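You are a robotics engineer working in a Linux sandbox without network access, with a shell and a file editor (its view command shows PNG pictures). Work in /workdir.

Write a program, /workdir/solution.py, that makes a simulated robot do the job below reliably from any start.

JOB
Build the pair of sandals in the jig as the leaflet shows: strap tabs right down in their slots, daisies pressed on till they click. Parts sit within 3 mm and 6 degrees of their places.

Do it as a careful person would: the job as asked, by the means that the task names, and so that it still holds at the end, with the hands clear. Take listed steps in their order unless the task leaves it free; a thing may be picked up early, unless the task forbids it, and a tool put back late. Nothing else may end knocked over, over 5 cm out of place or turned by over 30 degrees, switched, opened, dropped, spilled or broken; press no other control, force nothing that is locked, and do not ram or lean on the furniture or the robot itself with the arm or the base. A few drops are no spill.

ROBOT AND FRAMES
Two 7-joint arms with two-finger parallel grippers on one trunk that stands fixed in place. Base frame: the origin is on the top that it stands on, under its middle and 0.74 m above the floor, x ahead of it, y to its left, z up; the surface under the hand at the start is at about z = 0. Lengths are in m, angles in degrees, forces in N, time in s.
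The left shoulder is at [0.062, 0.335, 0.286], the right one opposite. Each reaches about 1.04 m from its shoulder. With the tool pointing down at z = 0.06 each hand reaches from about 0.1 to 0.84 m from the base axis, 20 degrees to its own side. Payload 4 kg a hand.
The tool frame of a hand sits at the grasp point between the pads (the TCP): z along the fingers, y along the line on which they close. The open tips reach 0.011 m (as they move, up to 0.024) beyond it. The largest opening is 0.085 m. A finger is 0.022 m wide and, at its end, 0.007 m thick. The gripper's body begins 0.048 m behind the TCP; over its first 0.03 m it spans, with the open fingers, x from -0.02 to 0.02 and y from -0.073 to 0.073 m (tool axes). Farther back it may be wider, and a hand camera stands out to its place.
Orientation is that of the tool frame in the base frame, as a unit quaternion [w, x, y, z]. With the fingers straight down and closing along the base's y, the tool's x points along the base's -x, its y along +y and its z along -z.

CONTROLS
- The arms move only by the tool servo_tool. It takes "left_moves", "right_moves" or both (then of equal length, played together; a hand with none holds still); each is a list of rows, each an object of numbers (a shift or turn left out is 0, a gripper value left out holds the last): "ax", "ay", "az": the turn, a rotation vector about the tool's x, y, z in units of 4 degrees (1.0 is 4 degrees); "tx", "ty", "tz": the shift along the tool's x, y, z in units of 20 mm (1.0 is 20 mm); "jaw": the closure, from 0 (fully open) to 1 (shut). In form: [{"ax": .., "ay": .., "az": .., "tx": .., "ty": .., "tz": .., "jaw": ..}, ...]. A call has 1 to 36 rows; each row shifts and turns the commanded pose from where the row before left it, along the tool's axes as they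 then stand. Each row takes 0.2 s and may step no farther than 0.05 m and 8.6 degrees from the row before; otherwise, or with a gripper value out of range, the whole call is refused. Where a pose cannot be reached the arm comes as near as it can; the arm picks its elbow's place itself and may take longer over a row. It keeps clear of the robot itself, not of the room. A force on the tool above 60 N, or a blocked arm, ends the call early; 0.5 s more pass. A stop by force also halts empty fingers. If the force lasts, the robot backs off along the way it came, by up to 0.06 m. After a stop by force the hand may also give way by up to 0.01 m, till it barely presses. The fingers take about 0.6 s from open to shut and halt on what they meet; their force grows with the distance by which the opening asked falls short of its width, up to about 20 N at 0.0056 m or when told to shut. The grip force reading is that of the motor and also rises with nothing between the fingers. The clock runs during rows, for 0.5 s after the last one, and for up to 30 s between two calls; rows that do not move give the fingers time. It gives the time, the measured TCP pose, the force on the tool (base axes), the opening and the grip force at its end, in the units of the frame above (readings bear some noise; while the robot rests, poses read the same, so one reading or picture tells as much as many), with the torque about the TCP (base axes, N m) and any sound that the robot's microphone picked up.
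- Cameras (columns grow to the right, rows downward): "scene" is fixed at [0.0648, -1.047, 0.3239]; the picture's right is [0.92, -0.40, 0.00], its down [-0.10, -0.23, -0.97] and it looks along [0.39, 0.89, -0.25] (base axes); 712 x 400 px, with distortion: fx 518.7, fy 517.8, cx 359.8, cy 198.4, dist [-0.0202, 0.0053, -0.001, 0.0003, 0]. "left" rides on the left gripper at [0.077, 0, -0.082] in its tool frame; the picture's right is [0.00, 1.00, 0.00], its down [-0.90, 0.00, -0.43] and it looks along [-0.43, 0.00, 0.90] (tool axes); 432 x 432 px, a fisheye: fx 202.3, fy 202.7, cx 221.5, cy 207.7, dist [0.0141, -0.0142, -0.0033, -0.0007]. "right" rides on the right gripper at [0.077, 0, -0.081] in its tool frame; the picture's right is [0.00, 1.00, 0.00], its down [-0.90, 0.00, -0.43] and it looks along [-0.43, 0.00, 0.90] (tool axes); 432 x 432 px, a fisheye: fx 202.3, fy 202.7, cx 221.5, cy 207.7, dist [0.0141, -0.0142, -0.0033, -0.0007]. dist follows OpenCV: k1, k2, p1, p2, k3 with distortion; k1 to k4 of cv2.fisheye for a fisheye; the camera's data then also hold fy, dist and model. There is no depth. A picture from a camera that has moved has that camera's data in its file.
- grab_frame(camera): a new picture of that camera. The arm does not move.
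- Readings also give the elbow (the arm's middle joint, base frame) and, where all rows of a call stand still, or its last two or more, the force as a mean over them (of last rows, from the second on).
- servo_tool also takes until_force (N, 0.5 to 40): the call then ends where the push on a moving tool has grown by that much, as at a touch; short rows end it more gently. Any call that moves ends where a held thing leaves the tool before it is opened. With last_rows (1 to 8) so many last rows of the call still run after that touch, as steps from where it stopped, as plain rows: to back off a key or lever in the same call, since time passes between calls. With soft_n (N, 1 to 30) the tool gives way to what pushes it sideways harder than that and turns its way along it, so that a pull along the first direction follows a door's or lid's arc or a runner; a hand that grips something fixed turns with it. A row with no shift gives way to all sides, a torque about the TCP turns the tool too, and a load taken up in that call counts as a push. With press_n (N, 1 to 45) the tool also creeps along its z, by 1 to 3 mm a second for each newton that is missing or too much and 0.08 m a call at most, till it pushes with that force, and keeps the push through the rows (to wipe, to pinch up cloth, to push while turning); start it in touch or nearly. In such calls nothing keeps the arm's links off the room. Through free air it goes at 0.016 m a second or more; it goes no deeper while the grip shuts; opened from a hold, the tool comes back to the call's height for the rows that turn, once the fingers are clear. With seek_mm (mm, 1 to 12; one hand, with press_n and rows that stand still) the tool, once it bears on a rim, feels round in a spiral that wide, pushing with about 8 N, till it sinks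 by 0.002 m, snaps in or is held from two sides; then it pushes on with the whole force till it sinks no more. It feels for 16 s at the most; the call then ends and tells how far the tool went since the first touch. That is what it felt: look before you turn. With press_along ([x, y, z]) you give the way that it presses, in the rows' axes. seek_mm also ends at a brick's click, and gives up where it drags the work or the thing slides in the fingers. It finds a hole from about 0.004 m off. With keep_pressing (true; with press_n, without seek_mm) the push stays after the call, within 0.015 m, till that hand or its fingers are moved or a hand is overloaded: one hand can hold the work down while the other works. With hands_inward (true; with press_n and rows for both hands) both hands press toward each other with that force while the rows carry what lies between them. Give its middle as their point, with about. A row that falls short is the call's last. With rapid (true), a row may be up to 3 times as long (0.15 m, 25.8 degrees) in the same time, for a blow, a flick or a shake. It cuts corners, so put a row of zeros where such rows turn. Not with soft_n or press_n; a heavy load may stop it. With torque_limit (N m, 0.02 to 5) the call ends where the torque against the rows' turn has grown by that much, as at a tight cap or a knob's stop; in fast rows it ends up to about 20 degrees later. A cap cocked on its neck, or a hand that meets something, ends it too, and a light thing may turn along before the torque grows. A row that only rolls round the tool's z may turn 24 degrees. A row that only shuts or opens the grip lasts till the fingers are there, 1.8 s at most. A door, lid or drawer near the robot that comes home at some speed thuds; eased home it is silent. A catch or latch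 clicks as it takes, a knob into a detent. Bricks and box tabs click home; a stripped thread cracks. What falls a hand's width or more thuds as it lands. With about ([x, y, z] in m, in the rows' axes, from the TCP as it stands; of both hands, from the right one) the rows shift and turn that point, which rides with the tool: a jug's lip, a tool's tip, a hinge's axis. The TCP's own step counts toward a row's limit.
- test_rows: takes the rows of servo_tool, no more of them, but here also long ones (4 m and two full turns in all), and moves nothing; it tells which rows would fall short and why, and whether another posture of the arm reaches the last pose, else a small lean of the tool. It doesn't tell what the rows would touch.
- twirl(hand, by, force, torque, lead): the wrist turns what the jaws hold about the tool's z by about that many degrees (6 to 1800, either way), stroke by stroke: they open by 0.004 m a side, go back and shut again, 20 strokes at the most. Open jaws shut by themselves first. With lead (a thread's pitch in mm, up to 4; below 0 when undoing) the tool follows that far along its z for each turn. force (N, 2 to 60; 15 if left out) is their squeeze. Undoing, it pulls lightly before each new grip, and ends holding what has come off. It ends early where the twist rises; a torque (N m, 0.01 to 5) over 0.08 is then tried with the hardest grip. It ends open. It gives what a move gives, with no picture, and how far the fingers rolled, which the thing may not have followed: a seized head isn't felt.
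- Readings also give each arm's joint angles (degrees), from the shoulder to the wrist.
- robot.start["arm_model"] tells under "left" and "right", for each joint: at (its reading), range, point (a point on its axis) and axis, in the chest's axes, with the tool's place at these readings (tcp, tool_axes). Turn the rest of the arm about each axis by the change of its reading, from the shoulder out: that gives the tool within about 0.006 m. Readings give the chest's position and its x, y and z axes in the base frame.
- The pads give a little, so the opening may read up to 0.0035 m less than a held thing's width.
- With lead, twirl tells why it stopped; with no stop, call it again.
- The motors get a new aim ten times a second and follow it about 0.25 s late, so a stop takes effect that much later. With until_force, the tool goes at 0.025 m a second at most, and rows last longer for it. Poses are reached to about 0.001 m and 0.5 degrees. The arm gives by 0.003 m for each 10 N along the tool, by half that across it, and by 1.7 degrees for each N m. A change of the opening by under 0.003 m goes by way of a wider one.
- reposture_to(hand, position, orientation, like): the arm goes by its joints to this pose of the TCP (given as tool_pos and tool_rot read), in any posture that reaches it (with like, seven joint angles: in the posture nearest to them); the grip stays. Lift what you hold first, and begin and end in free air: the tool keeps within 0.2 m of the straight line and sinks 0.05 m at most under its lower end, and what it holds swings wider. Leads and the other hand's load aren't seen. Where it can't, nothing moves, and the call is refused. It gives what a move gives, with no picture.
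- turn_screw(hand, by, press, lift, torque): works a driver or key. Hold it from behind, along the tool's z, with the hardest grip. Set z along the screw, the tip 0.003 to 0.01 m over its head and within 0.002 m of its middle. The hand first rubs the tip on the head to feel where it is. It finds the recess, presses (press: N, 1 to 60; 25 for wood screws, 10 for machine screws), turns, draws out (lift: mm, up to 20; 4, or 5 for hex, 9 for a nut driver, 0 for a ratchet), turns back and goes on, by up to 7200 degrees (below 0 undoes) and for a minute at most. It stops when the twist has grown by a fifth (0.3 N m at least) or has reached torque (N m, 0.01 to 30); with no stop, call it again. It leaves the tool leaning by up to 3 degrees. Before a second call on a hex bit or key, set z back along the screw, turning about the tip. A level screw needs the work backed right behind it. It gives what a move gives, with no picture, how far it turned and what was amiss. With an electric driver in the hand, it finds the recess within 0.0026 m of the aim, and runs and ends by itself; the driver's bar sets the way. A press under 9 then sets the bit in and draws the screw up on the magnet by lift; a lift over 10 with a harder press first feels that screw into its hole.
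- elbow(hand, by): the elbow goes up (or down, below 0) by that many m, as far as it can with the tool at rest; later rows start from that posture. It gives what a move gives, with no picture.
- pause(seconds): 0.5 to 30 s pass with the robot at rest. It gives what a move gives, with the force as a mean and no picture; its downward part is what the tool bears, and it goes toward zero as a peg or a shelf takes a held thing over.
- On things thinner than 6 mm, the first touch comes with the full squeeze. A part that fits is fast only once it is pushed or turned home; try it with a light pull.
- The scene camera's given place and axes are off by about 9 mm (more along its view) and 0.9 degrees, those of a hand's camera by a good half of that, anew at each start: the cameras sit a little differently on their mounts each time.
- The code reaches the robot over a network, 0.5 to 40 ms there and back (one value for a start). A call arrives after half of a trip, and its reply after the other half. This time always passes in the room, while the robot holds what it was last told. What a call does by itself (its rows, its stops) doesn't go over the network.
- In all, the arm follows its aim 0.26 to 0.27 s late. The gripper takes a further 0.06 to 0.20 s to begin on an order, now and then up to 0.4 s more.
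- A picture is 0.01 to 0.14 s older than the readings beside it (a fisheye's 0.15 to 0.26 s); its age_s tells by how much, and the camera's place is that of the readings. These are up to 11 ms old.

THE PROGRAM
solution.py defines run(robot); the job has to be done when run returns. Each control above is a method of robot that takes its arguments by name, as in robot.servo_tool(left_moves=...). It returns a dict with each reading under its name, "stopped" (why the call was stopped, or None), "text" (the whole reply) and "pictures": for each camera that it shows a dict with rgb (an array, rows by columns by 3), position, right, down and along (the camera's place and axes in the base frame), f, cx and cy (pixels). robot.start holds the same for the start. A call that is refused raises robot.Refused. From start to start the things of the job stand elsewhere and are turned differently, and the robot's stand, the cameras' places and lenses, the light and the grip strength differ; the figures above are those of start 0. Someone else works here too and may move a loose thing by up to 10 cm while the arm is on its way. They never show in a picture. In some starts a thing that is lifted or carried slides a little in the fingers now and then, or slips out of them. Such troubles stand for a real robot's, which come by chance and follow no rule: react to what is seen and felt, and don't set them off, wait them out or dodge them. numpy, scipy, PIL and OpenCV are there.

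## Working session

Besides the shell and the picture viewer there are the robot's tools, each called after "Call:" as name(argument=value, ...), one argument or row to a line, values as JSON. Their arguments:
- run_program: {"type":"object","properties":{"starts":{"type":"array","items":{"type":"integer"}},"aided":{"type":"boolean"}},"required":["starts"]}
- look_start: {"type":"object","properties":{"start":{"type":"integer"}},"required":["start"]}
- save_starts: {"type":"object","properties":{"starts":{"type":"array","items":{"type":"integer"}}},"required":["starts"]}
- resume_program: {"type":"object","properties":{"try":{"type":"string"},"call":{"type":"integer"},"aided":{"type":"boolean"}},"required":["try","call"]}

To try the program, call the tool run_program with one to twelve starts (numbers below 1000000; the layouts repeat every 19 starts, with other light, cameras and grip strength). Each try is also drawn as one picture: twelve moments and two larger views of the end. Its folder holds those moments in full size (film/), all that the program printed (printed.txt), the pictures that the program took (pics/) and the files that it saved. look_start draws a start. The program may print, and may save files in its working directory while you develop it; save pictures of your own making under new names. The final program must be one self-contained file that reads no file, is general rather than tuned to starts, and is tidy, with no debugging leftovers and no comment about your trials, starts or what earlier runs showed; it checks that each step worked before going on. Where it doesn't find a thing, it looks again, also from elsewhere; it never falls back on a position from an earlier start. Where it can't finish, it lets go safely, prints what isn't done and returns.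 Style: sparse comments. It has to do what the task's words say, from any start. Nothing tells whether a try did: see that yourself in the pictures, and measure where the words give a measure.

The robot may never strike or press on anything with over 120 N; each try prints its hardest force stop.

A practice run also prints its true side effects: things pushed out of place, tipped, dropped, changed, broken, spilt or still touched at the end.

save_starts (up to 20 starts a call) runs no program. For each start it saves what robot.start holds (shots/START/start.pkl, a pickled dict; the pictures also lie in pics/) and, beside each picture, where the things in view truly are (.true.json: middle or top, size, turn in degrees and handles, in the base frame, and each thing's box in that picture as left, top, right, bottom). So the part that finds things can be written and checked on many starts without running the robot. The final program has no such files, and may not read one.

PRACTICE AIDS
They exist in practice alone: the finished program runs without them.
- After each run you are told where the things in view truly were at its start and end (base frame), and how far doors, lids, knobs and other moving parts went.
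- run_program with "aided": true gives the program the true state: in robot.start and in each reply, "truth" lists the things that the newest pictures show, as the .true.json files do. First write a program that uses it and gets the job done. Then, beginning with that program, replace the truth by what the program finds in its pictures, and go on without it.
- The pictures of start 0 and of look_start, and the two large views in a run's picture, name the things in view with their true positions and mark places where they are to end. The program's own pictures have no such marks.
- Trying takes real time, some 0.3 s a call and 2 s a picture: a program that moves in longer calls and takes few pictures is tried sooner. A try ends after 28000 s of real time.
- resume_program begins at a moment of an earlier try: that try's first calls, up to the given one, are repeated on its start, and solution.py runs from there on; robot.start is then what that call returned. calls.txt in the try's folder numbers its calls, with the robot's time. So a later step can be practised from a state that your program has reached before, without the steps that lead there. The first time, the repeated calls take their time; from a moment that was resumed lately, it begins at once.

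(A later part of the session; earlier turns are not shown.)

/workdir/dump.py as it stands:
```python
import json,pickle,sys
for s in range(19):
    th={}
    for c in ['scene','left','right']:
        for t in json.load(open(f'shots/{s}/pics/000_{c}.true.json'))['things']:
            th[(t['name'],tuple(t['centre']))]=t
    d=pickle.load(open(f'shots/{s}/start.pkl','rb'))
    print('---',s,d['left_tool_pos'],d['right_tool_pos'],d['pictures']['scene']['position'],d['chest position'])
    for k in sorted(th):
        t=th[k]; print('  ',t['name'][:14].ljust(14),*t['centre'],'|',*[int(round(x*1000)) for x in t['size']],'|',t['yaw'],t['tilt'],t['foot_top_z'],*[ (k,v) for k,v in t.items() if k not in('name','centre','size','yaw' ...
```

View /workdir/v/a.png

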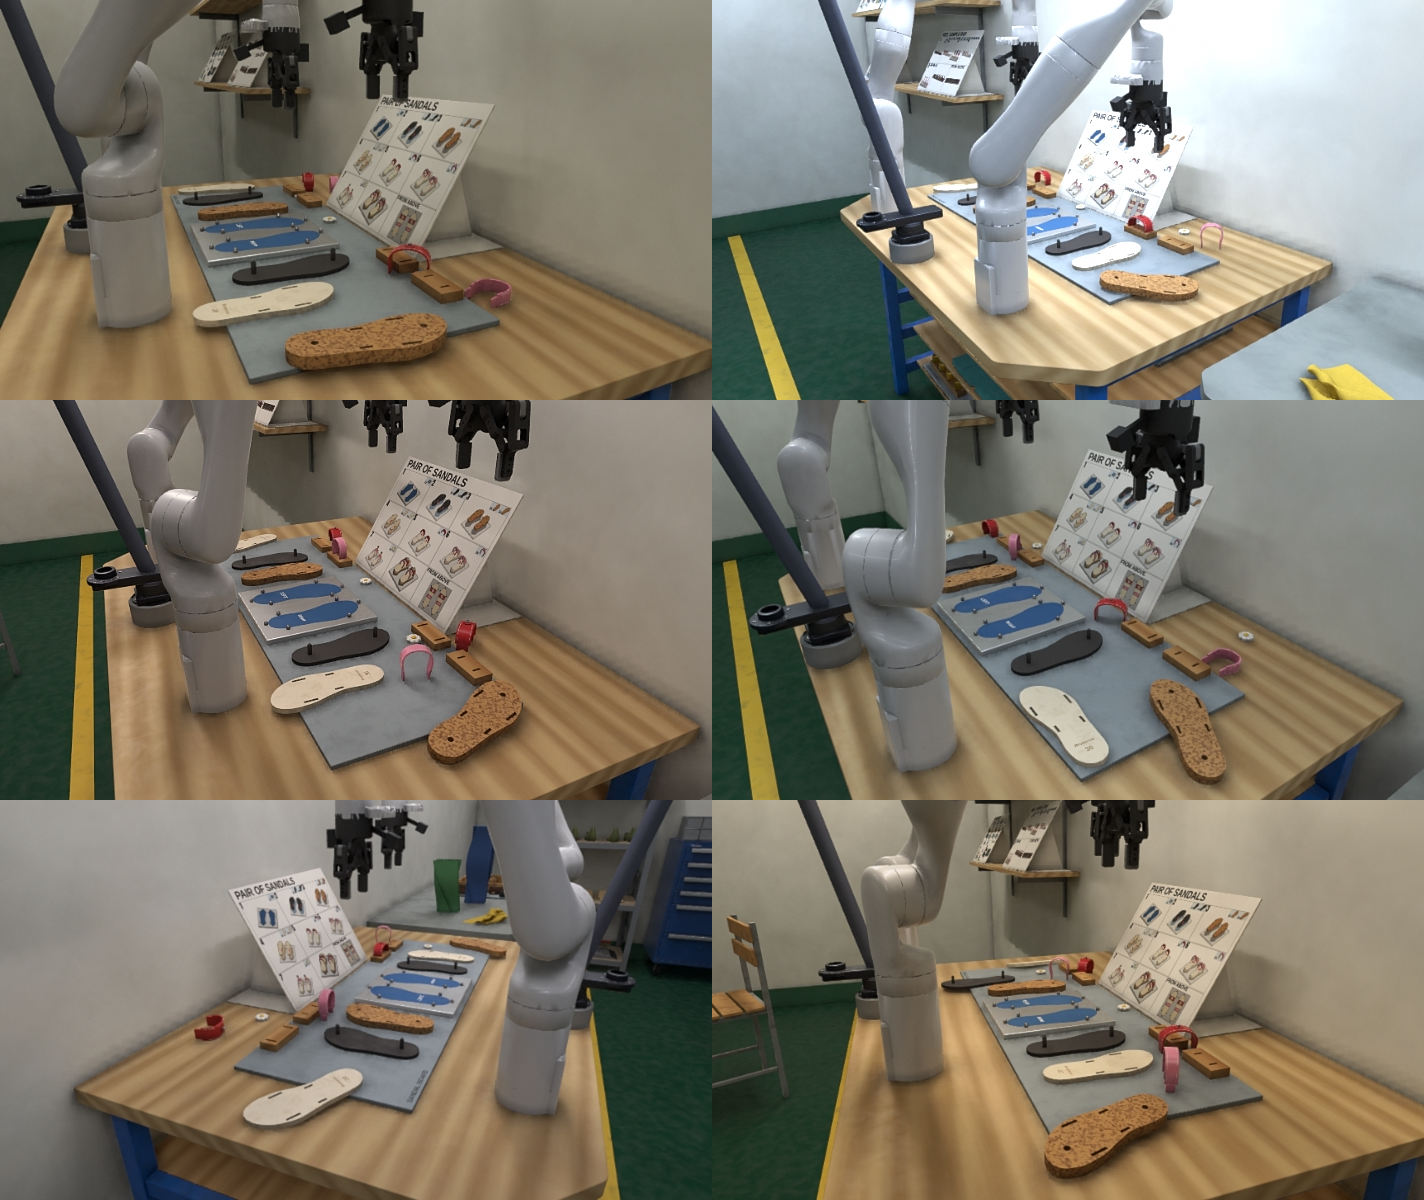

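```bash
cd /workdir; python3 dump.py | tail -n +161 | sed 's/| [0-9 ]* |//' | grep -v board
```

```text
--- 10 [0.3761, 0.0012, 0.2767] [0.3901, -0.4907, 0.3052] [-0.1912 -1.012   0.5343] [0.0003, -0.0001, 0.2859]
   daisy          0.484 -0.205 0.014  -73.0 0 [0.009, 0.02]
   daisy          0.61 0.17 0.005  176.0 0 [0.0, 0.011]
   instep strap   0.492 -0.516 0.04  47.0 0 [0.009, 0.071]
   instep strap   0.509 0.01 0.042  -90.0 0 [0.011, 0.073]
   left cork plat 0.344 -0.026 0.017  -90.0 0 [0.009, 0.025]
   left footbed   0.321 0.2 0.014  101.0 0 [0.009, 0.018]
   left rubber so 0.344 0.079 0.023  -90.0 0 [0.009, 0.038]
   right cork pla 0.287 -0.666 0.016  -62.0 8 [-0.002, 0.035]
   right footbed  0.344 -0.499 0.014  -90.0 0 [0.009, 0.018]
   right rubber s 0.344 -0.394 0.023  -90.0 0 [0.009, 0.038]
   sandal jig     0.336 -0.21 0.019  -90.0 0 [0.009, 0.029]
   sandal leaflet 0.644 -0.21 0.133  -90.0 0 [0.0, 0.265]
   toe strap      0.509 -0.43 0.037  -90.0 0 [0.011, 0.062]
   toe strap      0.58 0.242 0.014  121.0 90 [0.0, 0.028]
--- 11 [0.3747, -0.034, 0.2799] [0.4654, -0.5758, 0.3271] [-0.2849 -1.3268  0.6189] [0.0001, 0.0, 0.2857]
   daisy          0.483 -0.095 0.014  -162.0 0 [0.009, 0.02]
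   daisy          0.51 -0.264 0.014  91.0 0 [0.009, 0.02]
   instep strap   0.471 -0.007 0.04  99.0 0 [0.009, 0.071]
   instep strap   0.482 -0.627 0.04  134.0 0 [0.009, 0.071]
   left cork plat 0.344 -0.026 0.017  -90.0 0 [0.009, 0.025]
   left footbed   0.465 0.231 0.014  -97.0 0 [0.009, 0.018]
   left rubber so 0.344 0.079 0.023  -90.0 0 [0.009, 0.038]
   right cork pla 0.359 -0.655 0.017  174.0 0 [0.009, 0.025]
   right footbed  0.344 -0.499 0.014  -90.0 0 [0.009, 0.018]
   right rubber s 0.344 -0.394 0.023  -90.0 0 [0.009, 0.038]
   sandal jig     0.336 -0.21 0.019  -90.0 0 [0.009, 0.029]
   sandal leaflet 0.644 -0.21 0.133  -90.0 0 [0.0, 0.265]
   toe strap      0.527 -0.465 0.031  -142.0 11 [-0.001, 0.062]
   toe strap      0.587 0.128 0.026  -21.0 0 [0.0, 0.051]
--- 12 [0.5366, 0.0857, 0.3217] [0.4989, -0.3715, 0.316] [ 0.0134 -1.0259  0.4208] [-0.0002, 0.0, 0.2859]
   daisy          0.423 0.013 0.014  96.0 0 [0.009, 0.02]
   daisy          0.553 0.141 0.005  27.0 0 [0.0, 0.011]
   instep strap   0.459 0.11 0.042  -90.0 0 [0.011, 0.073]
   instep strap   0.549 -0.452 0.031  48.0 0 [0.0, 0.062]
   left cork plat 0.294 0.074 0.017  -90.0 0 [0.009, 0.025]
   left footbed   0.267 0.377 0.011  147.0 4 [-0.001, 0.023]
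   left rubber so 0.294 0.179 0.023  -90.0 0 [0.009, 0.038]
   right cork pla 0.405 -0.537 0.017  100.0 0 [0.009, 0.025]
   right footbed  0.294 -0.399 0.014  -90.0 0 [0.009, 0.018]
   right rubber s 0.294 -0.294 0.023  -90.0 0 [0.009, 0.038]
   sandal jig     0.241 -0.097 0.019  88.0 0 [0.009, 0.029]
   sandal leaflet 0.594 -0.11 0.133  -90.0 0 [0.0, 0.265]
   toe strap      0.459 -0.33 0.037  -90.0 0 [0.011, 0.062]
   toe strap      0.551 0.246 0.014  140.0 90 [0.0, 0.028]
--- 13 [0.5433, 0.012, 0.3197] [0.3857, -0.3828, 0.3118] [ 0.0657 -1.0297  0.3534] [-0.0001, 0.0001, 0.2858]
   daisy          0.576 -0.47 0.005  18.0 0 [0.0, 0.011]
   daisy          0.623 0.147 0.005  -63.0 0 [0.0, 0.011]
   instep strap   0.475 -0.57 0.04  87.0 0 [0.009, 0.071]
   instep strap   0.509 0.06 0.042  -90.0 0 [0.011, 0.073]
   left cork plat 0.344 0.024 0.017  -90.0 0 [0.009, 0.025]
   left footbed   0.347 0.315 0.012  7.0 4 [0.0, 0.024]
   left rubber so 0.344 0.129 0.023  -90.0 0 [0.009, 0.038]
   right cork pla 0.255 -0.567 0.017  81.0 0 [0.009, 0.025]
   right footbed  0.344 -0.449 0.014  -90.0 0 [0.009, 0.018]
   right rubber s 0.344 -0.344 0.023  -90.0 0 [0.009, 0.038]
   sandal jig     0.294 -0.149 0.019  -1.0 0 [0.009, 0.029]
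   sandal leaflet 0.648 -0.186 0.133  -91.0 0 [0.0, 0.265]
   toe strap      0.509 -0.38 0.037  -90.0 0 [0.011, 0.062]
   toe strap      0.518 0.152 0.03  12.0 9 [0.0, 0.06]
--- 14 [0.5425, -0.0321, 0.3424] [0.4509, -0.5762, 0.3423] [-0.1645 -1.3327  0.6772] [0.0001, -0.0001, 0.2857]
   daisy          0.598 -0.415 0.005  -41.0 0 [0.0, 0.011]
   daisy          0.671 0.178 0.005  114.0 0 [0.0, 0.011]
   instep strap   0.473 0.046 0.04  67.0 0 [0.009, 0.071]
   instep strap   0.602 -0.477 0.031  -170.0 0 [0.0, 0.062]
   left cork plat 0.344 0.024 0.017  -90.0 0 [0.009, 0.025]
   left footbed   0.39 0.325 0.011  140.0 5 [-0.002, 0.023]
   left rubber so 0.344 0.129 0.023  -90.0 0 [0.009, 0.038]
   right cork pla 0.289 -0.629 0.016  -2.0 4 [0.0, 0.031]
   right footbed  0.344 -0.449 0.014  -90.0 0 [0.009, 0.018]
   right rubber s 0.344 -0.344 0.023  -90.0 0 [0.009, 0.038]
   sandal jig     0.336 -0.16 0.019  -90.0 0 [0.009, 0.029]
   sandal leaflet 0.644 -0.16 0.133  -90.0 0 [0.0, 0.265]
   toe strap      0.509 -0.38 0.037  -90.0 0 [0.011, 0.062]
   toe strap      0.573 0.129 0.026  -140.0 0 [0.0, 0.051]
--- 15 [0.4209, 0.1852, 0.3492] [0.4756, -0.2628, 0.2654] [ 0.0308 -0.9729  0.3859] [-0.0002, 0.0002, 0.2858]
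   daisy          0.486 -0.093 0.014  -146.0 0 [0.009, 0.02]
   daisy          0.514 0.02 0.014  35.0 0 [0.009, 0.02]
   instep strap   0.476 -0.433 0.019  -8.0 90 [0.009, 0.029]
   instep strap   0.58 0.238 0.031  18.0 0 [0.0, 0.062]
   left cork plat 0.344 0.174 0.017  -90.0 0 [0.009, 0.025]
   left footbed   0.376 0.48 0.011  22.0 4 [-0.001, 0.022]
   left rubber so 0.344 0.279 0.023  -90.0 0 [0.009, 0.038]
   right cork pla 0.322 -0.476 0.016  150.0 5 [-0.001, 0.032]
   right footbed  0.344 -0.299 0.014  -90.0 0 [0.009, 0.018]
   right rubber s 0.344 -0.194 0.023  -90.0 0 [0.009, 0.038]
   sandal jig     0.336 -0.01 0.019  -90.0 0 [0.009, 0.029]
   sandal leaflet 0.644 -0.01 0.133  -90.0 0 [0.0, 0.265]
   toe strap      0.509 0.33 0.037  -90.0 0 [0.011, 0.062]
   toe strap      0.571 -0.276 0.026  -51.0 0 [0.0, 0.051]
--- 16 [0.5409, -0.0517, 0.3042] [0.4527, -0.6009, 0.2658] [-0.1051 -1.0211  0.5495] [0.0001, -0.0, 0.2858]
   daisy          0.61 -0.414 0.005  142.0 0 [0.0, 0.011]
   daisy          0.617 0.169 0.005  20.0 0 [0.0, 0.011]
   instep strap   0.568 0.111 0.031  5.0 0 [0.0, 0.062]
   instep strap   0.58 -0.55 0.031  -179.0 0 [0.0, 0.062]
   left cork plat 0.344 0.024 0.017  -90.0 0 [0.009, 0.025]
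   left footbed   0.32 0.277 0.014  -81.0 0 [0.009, 0.018]
   left rubber so 0.344 0.129 0.023  -90.0 0 [0.009, 0.038]
   right cork pla 0.404 -0.631 0.015  -179.0 4 [0.0, 0.031]
   right footbed  0.344 -0.449 0.014  -90.0 0 [0.009, 0.018]
   right rubber s 0.344 -0.344 0.023  -90.0 0 [0.009, 0.038]
   sandal jig     0.336 -0.16 0.019  -90.0 0 [0.009, 0.029]
   sandal leaflet 0.644 -0.16 0.133  -90.0 0 [0.0, 0.265]
   toe strap      0.509 -0.38 0.037  -90.0 0 [0.011, 0.062]
   toe strap      0.53 0.245 0.03  -5.0 9 [0.0, 0.06]
--- 17 [0.376, -0.0056, 0.2705] [0.4754, -0.376, 0.2538] [-0.0131 -1.0412  0.496 ] [-0.0001, -0.0, 0.2858]
   daisy          0.457 -0.148 0.014  4.0 0 [0.009, 0.02]
   instep strap   0.524 0.192 0.031  29.0 0 [0.0, 0.062]
   instep strap   0.549 -0.412 0.031  -43.0 0 [0.0, 0.062]
   left cork plat 0.223 0.066 0.017  95.0 0 [0.009, 0.025]
   left footbed   0.271 0.311 0.014  77.0 0 [0.009, 0.018]
   left rubber so 0.294 0.179 0.023  -90.0 0 [0.009, 0.038]
   right cork pla 0.301 -0.588 0.014  61.0 6 [-0.002, 0.031]
   right footbed  0.308 -0.402 0.014  -86.0 0 [0.009, 0.018]
   right rubber s 0.294 -0.294 0.023  -90.0 0 [0.009, 0.038]
   sandal jig     0.286 -0.11 0.019  -90.0 0 [0.009, 0.029]
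   sandal leaflet 0.601 -0.066 0.133  -89.0 0 [0.0, 0.265]
   toe strap      0.459 -0.33 0.037  -90.0 0 [0.011, 0.062]
   toe strap      0.465 0.343 0.03  31.0 9 [0.0, 0.06]
--- 18 [0.4393, 0.1365, 0.297] [0.4676, -0.2773, 0.2736] [-0.2754 -1.0939  0.5757] [-0.0001, 0.0001, 0.2858]
   daisy          0.499 0.078 0.014  -51.0 0 [0.009, 0.02]
   daisy          0.505 -0.44 0.014  78.0 0 [0.009, 0.02]
   instep strap   0.581 0.233 0.031  25.0 0 [0.0, 0.062]
   instep strap   0.647 -0.366 0.031  151.0 176 [-0.002, 0.063]
   left cork plat 0.359 0.171 0.017  -88.0 0 [0.009, 0.025]
   left footbed   0.335 0.453 0.012  52.0 6 [-0.001, 0.026]
   left rubber so 0.344 0.279 0.023  -90.0 0 [0.009, 0.038]
   right cork pla 0.315 -0.453 0.017  -87.0 0 [0.009, 0.025]
   right footbed  0.304 -0.321 0.014  -68.0 0 [0.009, 0.018]
   right rubber s 0.344 -0.194 0.023  -90.0 0 [0.009, 0.038]
   sandal jig     0.336 -0.01 0.019  -90.0 0 [0.009, 0.029]
   sandal leaflet 0.644 -0.01 0.133  -90.0 0 [0.0, 0.265]
   toe strap      0.478 0.431 0.03  68.0 9 [0.0, 0.06]
   toe strap      0.509 -0.23 0.037  -90.0 0 [0.011, 0.062]
```

Call:
look_start(
  start=1,
)

```text
clock: 0.0
left_tool_pos: [0.4277, 0.1687, 0.3305]
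left_tool_rot: [0.0, 0.0, 1.0, 0.0]
left_wrist_force: [-0.6, 0.8, -0.1]
left_ft_torque: [0.02, -0.01, 0.04]
left_gripper_width: 0.0851
left_finger_force: 0.0
left_joint angles: [-1.2, 15.5, -32.8, 86.7, 8.4, 80.3, 147.9]
left_elbow: [0.1691, 0.3401, 0.6942]
right_tool_pos: [0.4715, -0.2704, 0.2498]
right_tool_rot: [0.0, 0.0, 1.0, 0.0]
right_wrist_force: [0.0, -1.4, 0.2]
right_ft_torque: [-0.01, -0.03, 0.03]
right_gripper_width: 0.0852
right_finger_force: 0.1
right_joint angles: [-37.2, 38.1, -76.5, 94.6, 37.8, 78.0, 135.1]
right_elbow: [0.2591, -0.4883, 0.6212]
chest position: [-0.0001, -0.0, 0.2858]
chest axes: [[1.0, 0.0004, 0.0], [-0.0004, 1.0, 0.0], [0.0, 0.0, 1.0]]
pictures: runs/002_start1/pics/000_scene.png, runs/002_start1/pics/000_right.png, runs/002_start1/pics/000_left.png
```

```bash
cd /workdir; mkdir -p dev; cat > dev/base0.py <<'E'
import numpy as np, cv2, pickle, time
from scipy.spatial.transform import Rotation as Rot

def qmat(q): return Rot.from_quat([q[1],q[2],q[3],q[0]]).as_matrix()
def mquat(R):
    q=Rot.from_matrix(R).as_quat(); return [float(q[3]),float(q[0]),float(q[1]),float(q[2])]
def rz(a): return Rot.from_euler('z',a,degrees=True).as_matrix()
def ry(a): return Rot.from_euler('y',a,degrees=True).as_matrix()
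def rx(a): return Rot.from_euler('x',a,degrees=True).as_matrix()
DOWN=np.diag([-1.,1,-1])
class Bot:
    def __init__(s,robot):
        s.r=robot; s.last=robot.start; s.n=0; s.log=[]
    def pose(s,h): return np.array(s.last[h+'_tool_pos']),qmat(s.last[h+'_tool_rot'])
    def rows(s,p0,R0,p1,R1,step=0.04,turn=8.0):
        rv=Rot.from_matrix(R0.T@R1).as_rotvec()
        n=int(max(1,np.ceil(np.linalg.norm(p1-p0)/step),np.ceil(np.degrees(np.linalg.norm(rv))/turn)))
        out=[];R=R0
        for i in range(n):
            t=R.T@((p1-p0)/n)/0.02; a=np.degrees(rv)/n/4
            out.append(dict(tx=float(t[0]),ty=float(t[1]),tz=float(t[2]),ax=float(a[0]),ay=float(a[1]),az=float(a[2])))
            R=R@Rot.from_rotvec(rv/n).as_matrix()
        return out
    def servo(s,h,rows,**k):
        for i in range(0,len(rows),36):
            s.last=s.r.servo_tool(**{h+'_moves':rows[i:i+36]},**k)
            if s.last['stopped']: print('STOP',s.last['stopped']); break
        return s.last
    def go(s,h,p,R=None,jaw=None,step=0.04,turn=8.0,**k):
        p0,R0=s.pose(h); p=np.array(p,float)
        if R is None: R=R0
        rows=s.rows(p0,R0,p,R,step,turn)
        if jaw is not None: rows[0]['jaw']=jaw
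        s.servo(h,rows,**k)
        p2,R2=s.pose(h)
        print('go',h,np.round(p,4),'err',np.round((p2-p)*1000,1),np.round(np.degrees(Rot.from_matrix(R2@R.T).as_rotvec()),2),'F',s.last[h+'_wrist_force'],'w',s.last[h+'_gripper_width'],s.last[h+'_joint angles'],s.last['clock'])
        return s.last
    def jump(s,h,p,R,like=None):
        k={} if like is None else {'like':like}
        s.last=s.r.reposture_to(hand=h,position=[float(x) for x in p],orientation=mquat(R),**k)
        print('jump',s.last[h+'_joint angles'],s.last['clock'])
    def jaw(s,h,j):
        s.servo(h,[{'jaw':j}]); print('jaw',j,s.last[h+'_gripper_width'],s.last[h+'_finger_force'])
    def snap(s,h,name):
        r=s.r.grab_frame(camera=h); p=dict(r['pictures'][h])
        if h!='scene':
            p['tool']=s.pose(h); p['width']=s.last[h+'_gripper_width']
        p['truth']=r.get('truth'); p['hand']=h
        pickle.dump(p,open(name+'.pkl','wb'))
        return p
E
cat > dev/e1.py <<'E'
def run(robot):
    b=Bot(robot)
    print([m for m in dir(robot) if not m.startswith('_')])
    r=b.go('left',[0.35,0.3,0.3])
    print(r.keys(), r['pictures'].keys()); print(r['text'])
    r=robot.grab_frame(camera='left'); print(r.keys(), r['text'])
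    h='right'
    b.go(h,[0.35,-0.11,0.3],DOWN)
    b.snap(h,'top')
    b.jump(h,[0.35,-0.11,0.3],rz(180)@DOWN)
    R=ry(-50)@rz(180)@DOWN
    up=np.array([np.sin(np.radians(30)),0,np.cos(np.radians(30))]); n=np.array([-up[2],0,up[0]])
    o=np.array([0.497,-0.11,0])
    cam=np.array([0.077,0,-0.082])
    b.go(h,o+up*0.2+n*0.25-R@cam,R); b.snap(h,'leaf_all')
    for i,u in enumerate([0.26,0.17,0.10]):
        for j,y in enumerate([0.13,0,-0.13]):
            b.go(h,o+up*u+n*0.125+[0,y,0]-R@cam,R); b.snap(h,f'leaf_{i}{j}')
    b.go(h,[0.35,-0.11,0.3])
E
cat dev/base0.py dev/e1.py > solution.py
```

```text
(no output)
```

Call:
run_program(
  starts=[0],
  aided=true,
)

```text
start 0: the program ran to its end; ended at 33 s after 26 calls; force stops 0; side effects: none; picture: runs/003_start0/film.png
truly, at the start (base frame, m): sandal jig middle [0.286, -0.11, 0.019], turned -90.0 degrees; left rubber sole middle [0.28, 0.228, 0.023], turned 98.0 degrees; left cork platform middle [0.294, 0.074, 0.017], turned -90.0 degrees; left footbed middle [0.28, 0.338, 0.014], turned -91.0 degrees; toe strap middle [0.521, 0.297, 0.026], turned 75.0 degrees; instep strap middle [0.541, 0.153, 0.031], turned 75.0 degrees; right rubber sole middle [0.294, -0.294, 0.023], turned -90.0 degrees; right cork platform middle [0.303, -0.553, 0.017], turned -99.0 degrees; right footbed middle [0.223, -0.402, 0.014], turned -89.0 degrees; toe strap middle [0.455, -0.378, 0.035], turned 142.0 degrees; instep strap middle [0.525, -0.489, 0.01], turned 110.0 degrees; daisy middle [0.456, 0.169, 0.014], turned 64.0 degrees; daisy middle [0.447, -0.056, 0.014], turned -49.0 degrees; sandal board middle [0.324, -0.11, 0.013], turned -90.0 degrees; sandal leaflet middle [0.594,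 -0.11, 0.133], turned -90.0 degrees
truly, at the end (base frame, m): sandal jig middle [0.286, -0.11, 0.019], turned -90.0 degrees; left rubber sole middle [0.28, 0.228, 0.023], turned 98.0 degrees; left cork platform middle [0.294, 0.074, 0.017], turned -90.0 degrees; left footbed middle [0.28, 0.338, 0.014], turned -91.0 degrees; toe strap middle [0.521, 0.297, 0.026], turned 75.0 degrees; instep strap middle [0.541, 0.153, 0.031], turned 75.0 degrees; right rubber sole middle [0.294, -0.294, 0.023], turned -90.0 degrees; right cork platform middle [0.303, -0.553, 0.017], turned -99.0 degrees; right footbed middle [0.223, -0.402, 0.014], turned -89.0 degrees; toe strap middle [0.455, -0.378, 0.035], turned 142.0 degrees; instep strap middle [0.525, -0.489, 0.01], turned 110.0 degrees; daisy middle [0.456, 0.169, 0.014], turned 64.0 degrees; daisy middle [0.447, -0.057, 0.014], turned -49.0 degrees; sandal board middle [0.324, -0.11, 0.013], turned -90.0 degrees; sandal leaflet middle [0.594, -0.11, 0.133], turned -90.0 degrees
4.9]
left_elbow: [0.0514, 0.3343, 0.7081]
right_tool_pos: [0.439, -0.3203, 0.2867]
right_tool_rot: [0.0, 0.0, 1.0, 0.0]
right_wrist_force: [0.0, -0.8, 0.2]
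right_ft_torque: [0.03, 0.04, 0.0]
right_gripper_width: 0.0852
right_finger_force: 0.2
right_joint angles: [-50.9, 40.6, -92.4, 96.3, 40.7, 86.8, 135.0]
right_elbow: [0.2227, -0.5437, 0.6104]
left joints allow a turn about the tool's z of: [0.0, -350.0]
chest position: [-0.0002, -0.0, 0.2858]
chest axes: [[1.0, 0.0001, 0.0], [-0.0001, 1.0, 0.0], [0.0, 0.0, 1.0]]
dict_keys(['stopped', 'text', 'taken', 'truth', 'pictures']) taken
go right [ 0.35 -0.11  0.3 ] err [-1.1 -1.5 -0.7] [-0.34 -0.11 -0.11] F [-0.2, 0.8, 1.1] w 0.0852 [-18.5, 30.0, -84.8, 97.1, 30.4, 81.5, 109.3] 4.1
jump [50.8, 8.7, 16.1, 98.7, -2.4, 73.2, -34.2] 12.1
go right [ 0.3938 -0.11    0.1865] err [ 1.2 -0.1  1.2] [ 0.35 -0.05 -0.21] F [-0.1, 0.0, 0.6] w 0.0852 [80.0, 19.3, 17.8, 142.4, 98.8, 38.6, -156.9] 15.1
go right [0.5321 0.02   0.176 ] err [-3.1  2.3 -1.6] [ 0.06 -0.05  0.15] F [0.4, 0.4, -0.3] w 0.0852 [68.8, 35.5, 17.6, 110.6, 83.3, 30.1, -130.5] 16.8
go right [ 0.5321 -0.11    0.176 ] err [ 0.1 -1.   0.8] [ 0.11 -0.05  0.3 ] F [-0.3, -0.1, -0.3] w 0.0852 [56.6, 27.3, 18.3, 129.2, 121.5, 27.5, -159.0] 18.2
go right [ 0.5321 -0.24    0.176 ] err [1.9 1.9 0.8] [-0.26 -0.05  0.01] F [-1.1, 0.3, -0.1] w 0.0852 [16.8, 22.6, -5.7, 140.0, 147.1, 35.5, -164.9] 19.6
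go right [0.4871 0.02   0.098 ] err [ 2.7 -1.3  1. ] [-0.31 -0.05 -0.15] F [0.6, 0.0, 0.4] w 0.0852 [54.6, 44.0, -9.3, 115.7, 100.8, 49.1, -151.0] 22.4
go right [ 0.4871 -0.11    0.098 ] err [-1.5  0.4  1.8] [ 0.3   0.2  -0.11] F [0.2, -0.1, -0.4] w 0.0852 [41.5, 39.7, -10.2, 136.0, 124.6, 52.1, -170.4] 24.5
go right [ 0.4871 -0.24    0.098 ] err [-1.6 52.3 -1.3] [ 0.21 -0.05  0.1 ] F [-0.3, 0.8, -0.4] w 0.0852 [-0.1, 56.7, -54.2, 145.0, 129.0, 84.9, -152.2] 26.8
go right [0.4521 0.02   0.0374] err [ 3.3  1.5 -3.4] [-0.01 -0.05 -0.26] F [1.4, -3.7, 1.8] w 0.0849 [30.7, 70.4, -53.8, 116.5, 115.9, 91.7, -150.4] 28.6
go right [ 0.4521 -0.11    0.0374] err [-2.7 -3.2 -1. ] [0.21 0.1  0.1 ] F [-0.4, -1.0, 0.1] w 0.0851 [19.1, 69.2, -49.8, 139.0, 124.9, 95.6, -163.1] 29.9
go right [ 0.4521 -0.24    0.0374] err [ 0.1 77.8  0.1] [-0.3   0.2   0.11] F [-0.1, 0.0, 0.5] w 0.0851 [3.7, 86.2, -66.8, 145.1, 132.2, 117.3, -147.5] 31.8
go right [ 0.35 -0.11  0.3 ] err [  99.2  -48.3 -251.1] [-0.01 -0.   -0.51] F [-0.2, 0.7, -0.5] w 0.0851 [4.8, 85.0, -69.3, 145.1, 128.7, 118.0, -148.3] 32.6
```

```bash
cd /workdir; ls runs/003_start0 runs/003_start0/pics; head -30 runs/003_start0/printed.txt; cat runs/003_start0/calls.txt | cut -c1-200 | head
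```

```text
runs/003_start0:
calls.txt
film
film.png
leaf_00.pkl
leaf_01.pkl
leaf_02.pkl
leaf_10.pkl
leaf_11.pkl
leaf_12.pkl
leaf_20.pkl
leaf_21.pkl
leaf_22.pkl
leaf_all.pkl
pics
printed.txt
solution.py
top.pkl

runs/003_start0/pics:
000_left.json
000_left.png
000_right.json
000_right.png
000_scene.json
000_scene.png
002_left.json
002_left.png
004_right.json
004_right.png
008_right.json
008_right.png
010_right.json
010_right.png
013_right.json
013_right.png
015_right.json
015_right.png
017_right.json
017_right.png
020_right.json
020_right.png
022_right.json
022_right.png
024_right.json
024_right.png
027_right.json
027_right.png
029_right.json
029_right.png
['Refused', 'start']
go left [0.35 0.3  0.3 ] err [-0.2  0.7 -0.5] [-0.11  0.    0.11] F [0.1, 0.9, 0.5] w 0.0853 [-8.8, -0.7, -14.0, 108.8, -0.3, 71.9, 174.9] 2.3
dict_keys(['stopped', 'text', 'clock', 'left_tool_pos', 'left_tool_rot', 'left_wrist_force', 'left_ft_torque', 'left_gripper_width', 'left_finger_force', 'left_joint angles', 'left_elbow', 'right_tool_pos', 'right_tool_rot', 'right_wrist_force', 'right_ft_torque', 'right_gripper_width', 'right_finger_force', 'right_joint angles', 'right_elbow', "left joints allow a turn about the tool's z of", 'chest position', 'chest axes', 'truth', 'pictures']) dict_keys([])
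clock: 2.3
left_tool_pos: [0.3498, 0.3007, 0.2995]
left_tool_rot: [0.0, -0.001, 1.0, -0.001]
left_wrist_force: [0.1, 0.9, 0.5]
left_ft_torque: [-0.03, -0.02, -0.01]
left_gripper_width: 0.0853
left_finger_force: 0.0
left_joint angles: [-8.8, -0.7, -14.0, 108.8, -0.3, 71.9, 174.9]
left_elbow: [0.0514, 0.3343, 0.7081]
right_tool_pos: [0.439, -0.3203, 0.2867]
right_tool_rot: [0.0, 0.0, 1.0, 0.0]
right_wrist_force: [0.0, -0.8, 0.2]
right_ft_torque: [0.03, 0.04, 0.0]
right_gripper_width: 0.0852
right_finger_force: 0.2
right_joint angles: [-50.9, 40.6, -92.4, 96.3, 40.7, 86.8, 135.0]
right_elbow: [0.2227, -0.5437, 0.6104]
left joints allow a turn about the tool's z of: [0.0, -350.0]
chest position: [-0.0002, -0.0, 0.2858]
chest axes: [[1.0, 0.0001, 0.0], [-0.0001, 1.0, 0.0], [0.0, 0.0, 1.0]]
dict_keys(['stopped', 'text', 'taken', 'truth', 'pictures']) taken
go right [ 0.35 -0.11  0.3 ] err [-1.1 -1.5 -0.7] [-0.34 -0.11 -0.11] F [-0.2, 0.8, 1.1] w 0.0852 [-18.5, 30.0, -84.8, 97.1, 30.4, 81.5, 109.3] 4.1
jump [50.8, 8.7, 16.1, 98.7, -2.4, 73.2, -34.2] 12.1
go right [ 0.3938 -0.11    0.1865] err [ 1.2 -0.1  1.2] [ 0.35 -0.05 -0.21] F [-0.1, 0.0, 0.6] w 0.0852 [80.0, 19.3, 17.8, 142.4, 98.8, 38.6, -156.9] 15.1
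go right [0.5321 0.02   0.176 ] err [-3.1  2.3 -1.6] [ 0.06 -0.05  0.15] F [0.4, 0.4, -0.3] w 0.0852 [68.8, 35.5, 17.6, 110.6, 83.3, 30.1, -130.5] 16.8
go right [ 0.5321 -0.11    0.176 ] err [ 0.1 -1.   0.8] [ 0.11 -0.05  0.3 ] F [-0.3, -0.1, -0.3] w 0.0852 [56.6, 27.3, 18.3, 129.2, 121.5, 27.5, -159.0] 18.2
go right [ 0.5321 -0.24    0.176 ] err [1.9 1.9 0.8] [-0.26 -0.05  0.01] F [-1.1, 0.3, -0.1] w 0.0852 [16.8, 22.6, -5.7, 140.0, 147.1, 35.5, -164.9] 19.6
1 2.3 s servo_tool
2 2.4 s grab_frame
3 4.1 s servo_tool
4 4.2 s grab_frame
5 12.1 s reposture_to
6 15.1 s servo_tool
7 15.1 s grab_frame
8 16.8 s servo_tool
9 16.8 s grab_frame
10 18.2 s servo_tool
```

View /workdir/runs/003_start0/film.png

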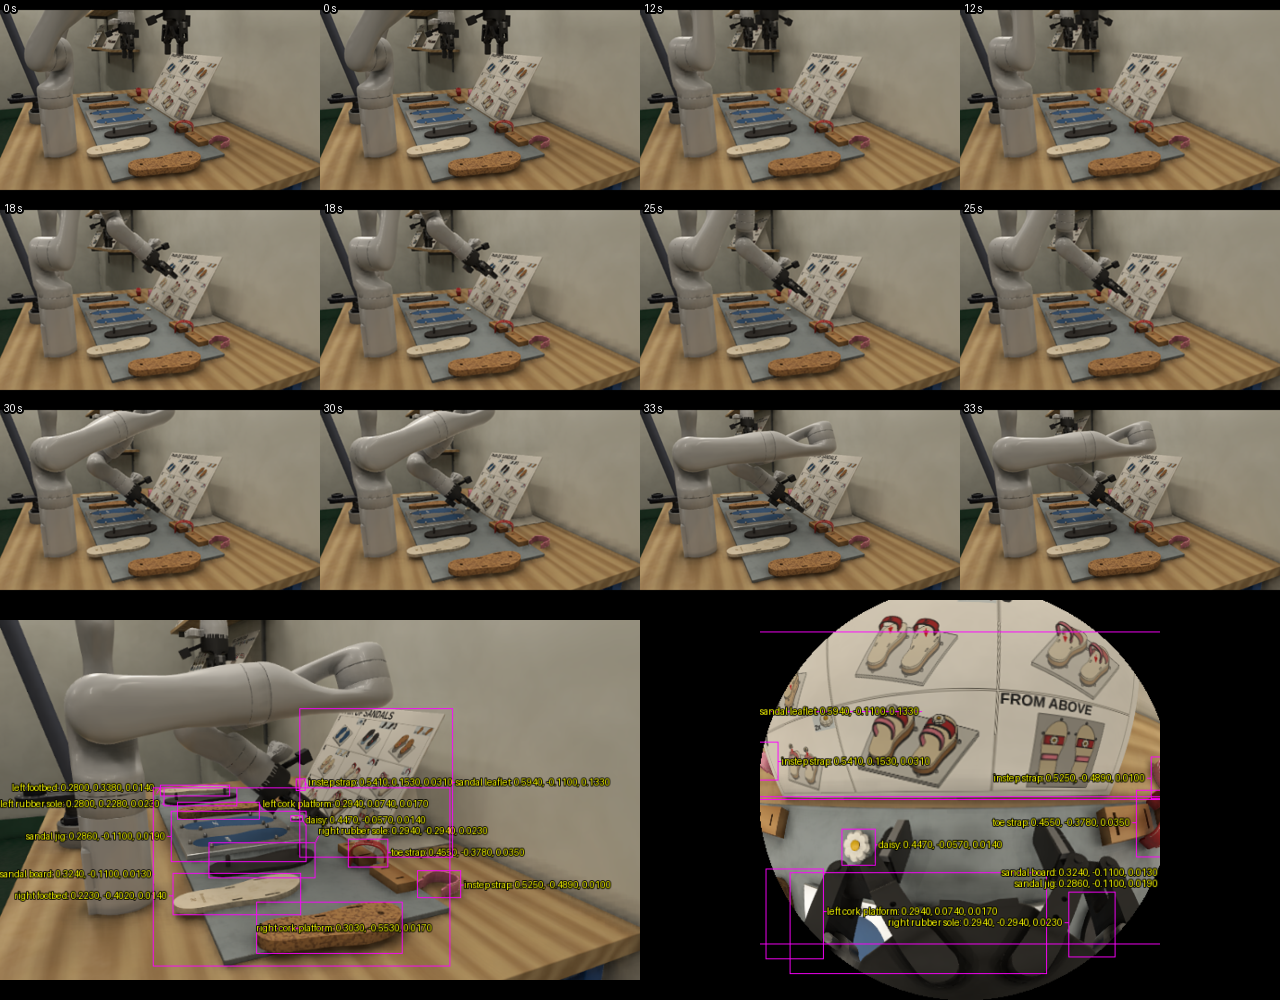

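```bash
cd /workdir; cat > dev/vis.py <<'E'
import numpy as np, cv2, pickle, json
from scipy.spatial.transform import Rotation as Rot
def load(f): return pickle.load(open(f,'rb'))
def camR(p):
    R=np.array([p['right'],p['down'],p['along']],float).T
    u,_,vt=np.linalg.svd(R); return u@vt
def project(p,P):
    c=(np.asarray(P,float)-p['position'])@camR(p)
    x,y,z=c[...,0],c[...,1],c[...,2]; d=p['dist']
    if p['model']=='fisheye':
        r=np.hypot(x,y)+1e-12; t=np.arctan2(r,z); t=np.minimum(t,1.45); t2=t*t
        td=t*(1+t2*(d[0]+t2*(d[1]+t2*(d[2]+t2*d[3])))); x=x*td/r;y=y*td/r
    else:
        x=x/z;y=y/z;r2=x*x+y*y;k=1+r2*(d[0]+r2*(d[1]+r2*d[4]))
        x,y=x*k+2*d[2]*x*y+d[3]*(r2+2*x*x),y*k+d[2]*(r2+2*y*y)+2*d[3]*x*y
    return np.stack([p['f']*x+p['cx'],p['fy']*y+p['cy']],-1)
def rays(p,uv):
    uv=np.asarray(uv,float); x=(uv[...,0]-p['cx'])/p['f'];y=(uv[...,1]-p['cy'])/p['fy'];d=p['dist']
    td=np.hypot(x,y)+1e-12;t=td.copy()
    for _ in range(10):
        t2=t*t;t=td/(1+t2*(d[0]+t2*(d[1]+t2*(d[2]+t2*d[3]))))
    return np.stack([np.sin(t)*x/td,np.sin(t)*y/td,np.cos(t)],-1)@camR(p).T
def plane(p,o,eu,ev,w,h,interp=cv2.INTER_CUBIC):
    u,v=np.meshgrid(np.arange(w),np.arange(h))
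    P=np.array(o)+u[...,None]*np.array(eu)+v[...,None]*np.array(ev)
    m=project(p,P).astype(np.float32)
    return cv2.remap(np.ascontiguousarray(p['rgb'][...,::-1]),m[...,0],m[...,1],interp)
def grid(ims,n):
    ims=list(ims)
    while len(ims)%n: ims.append(np.zeros_like(ims[0]))
    return np.vstack([np.hstack(ims[i:i+n]) for i in range(0,len(ims),n)])
def bgr(p,k=1): return cv2.resize(np.ascontiguousarray(p['rgb'][...,::-1]),None,fx=k,fy=k,interpolation=cv2.INTER_CUBIC)
E
python3 -c "
import sys;sys.path.insert(0,'dev')
from vis import *
d='runs/003_start0/'
cv2.imwrite('v/a.png',grid([bgr(load(d+n+'.pkl'),1.7) for n in ['leaf_all','leaf_01','leaf_11','leaf_21']],2))
"
```

```text
(no output)
```

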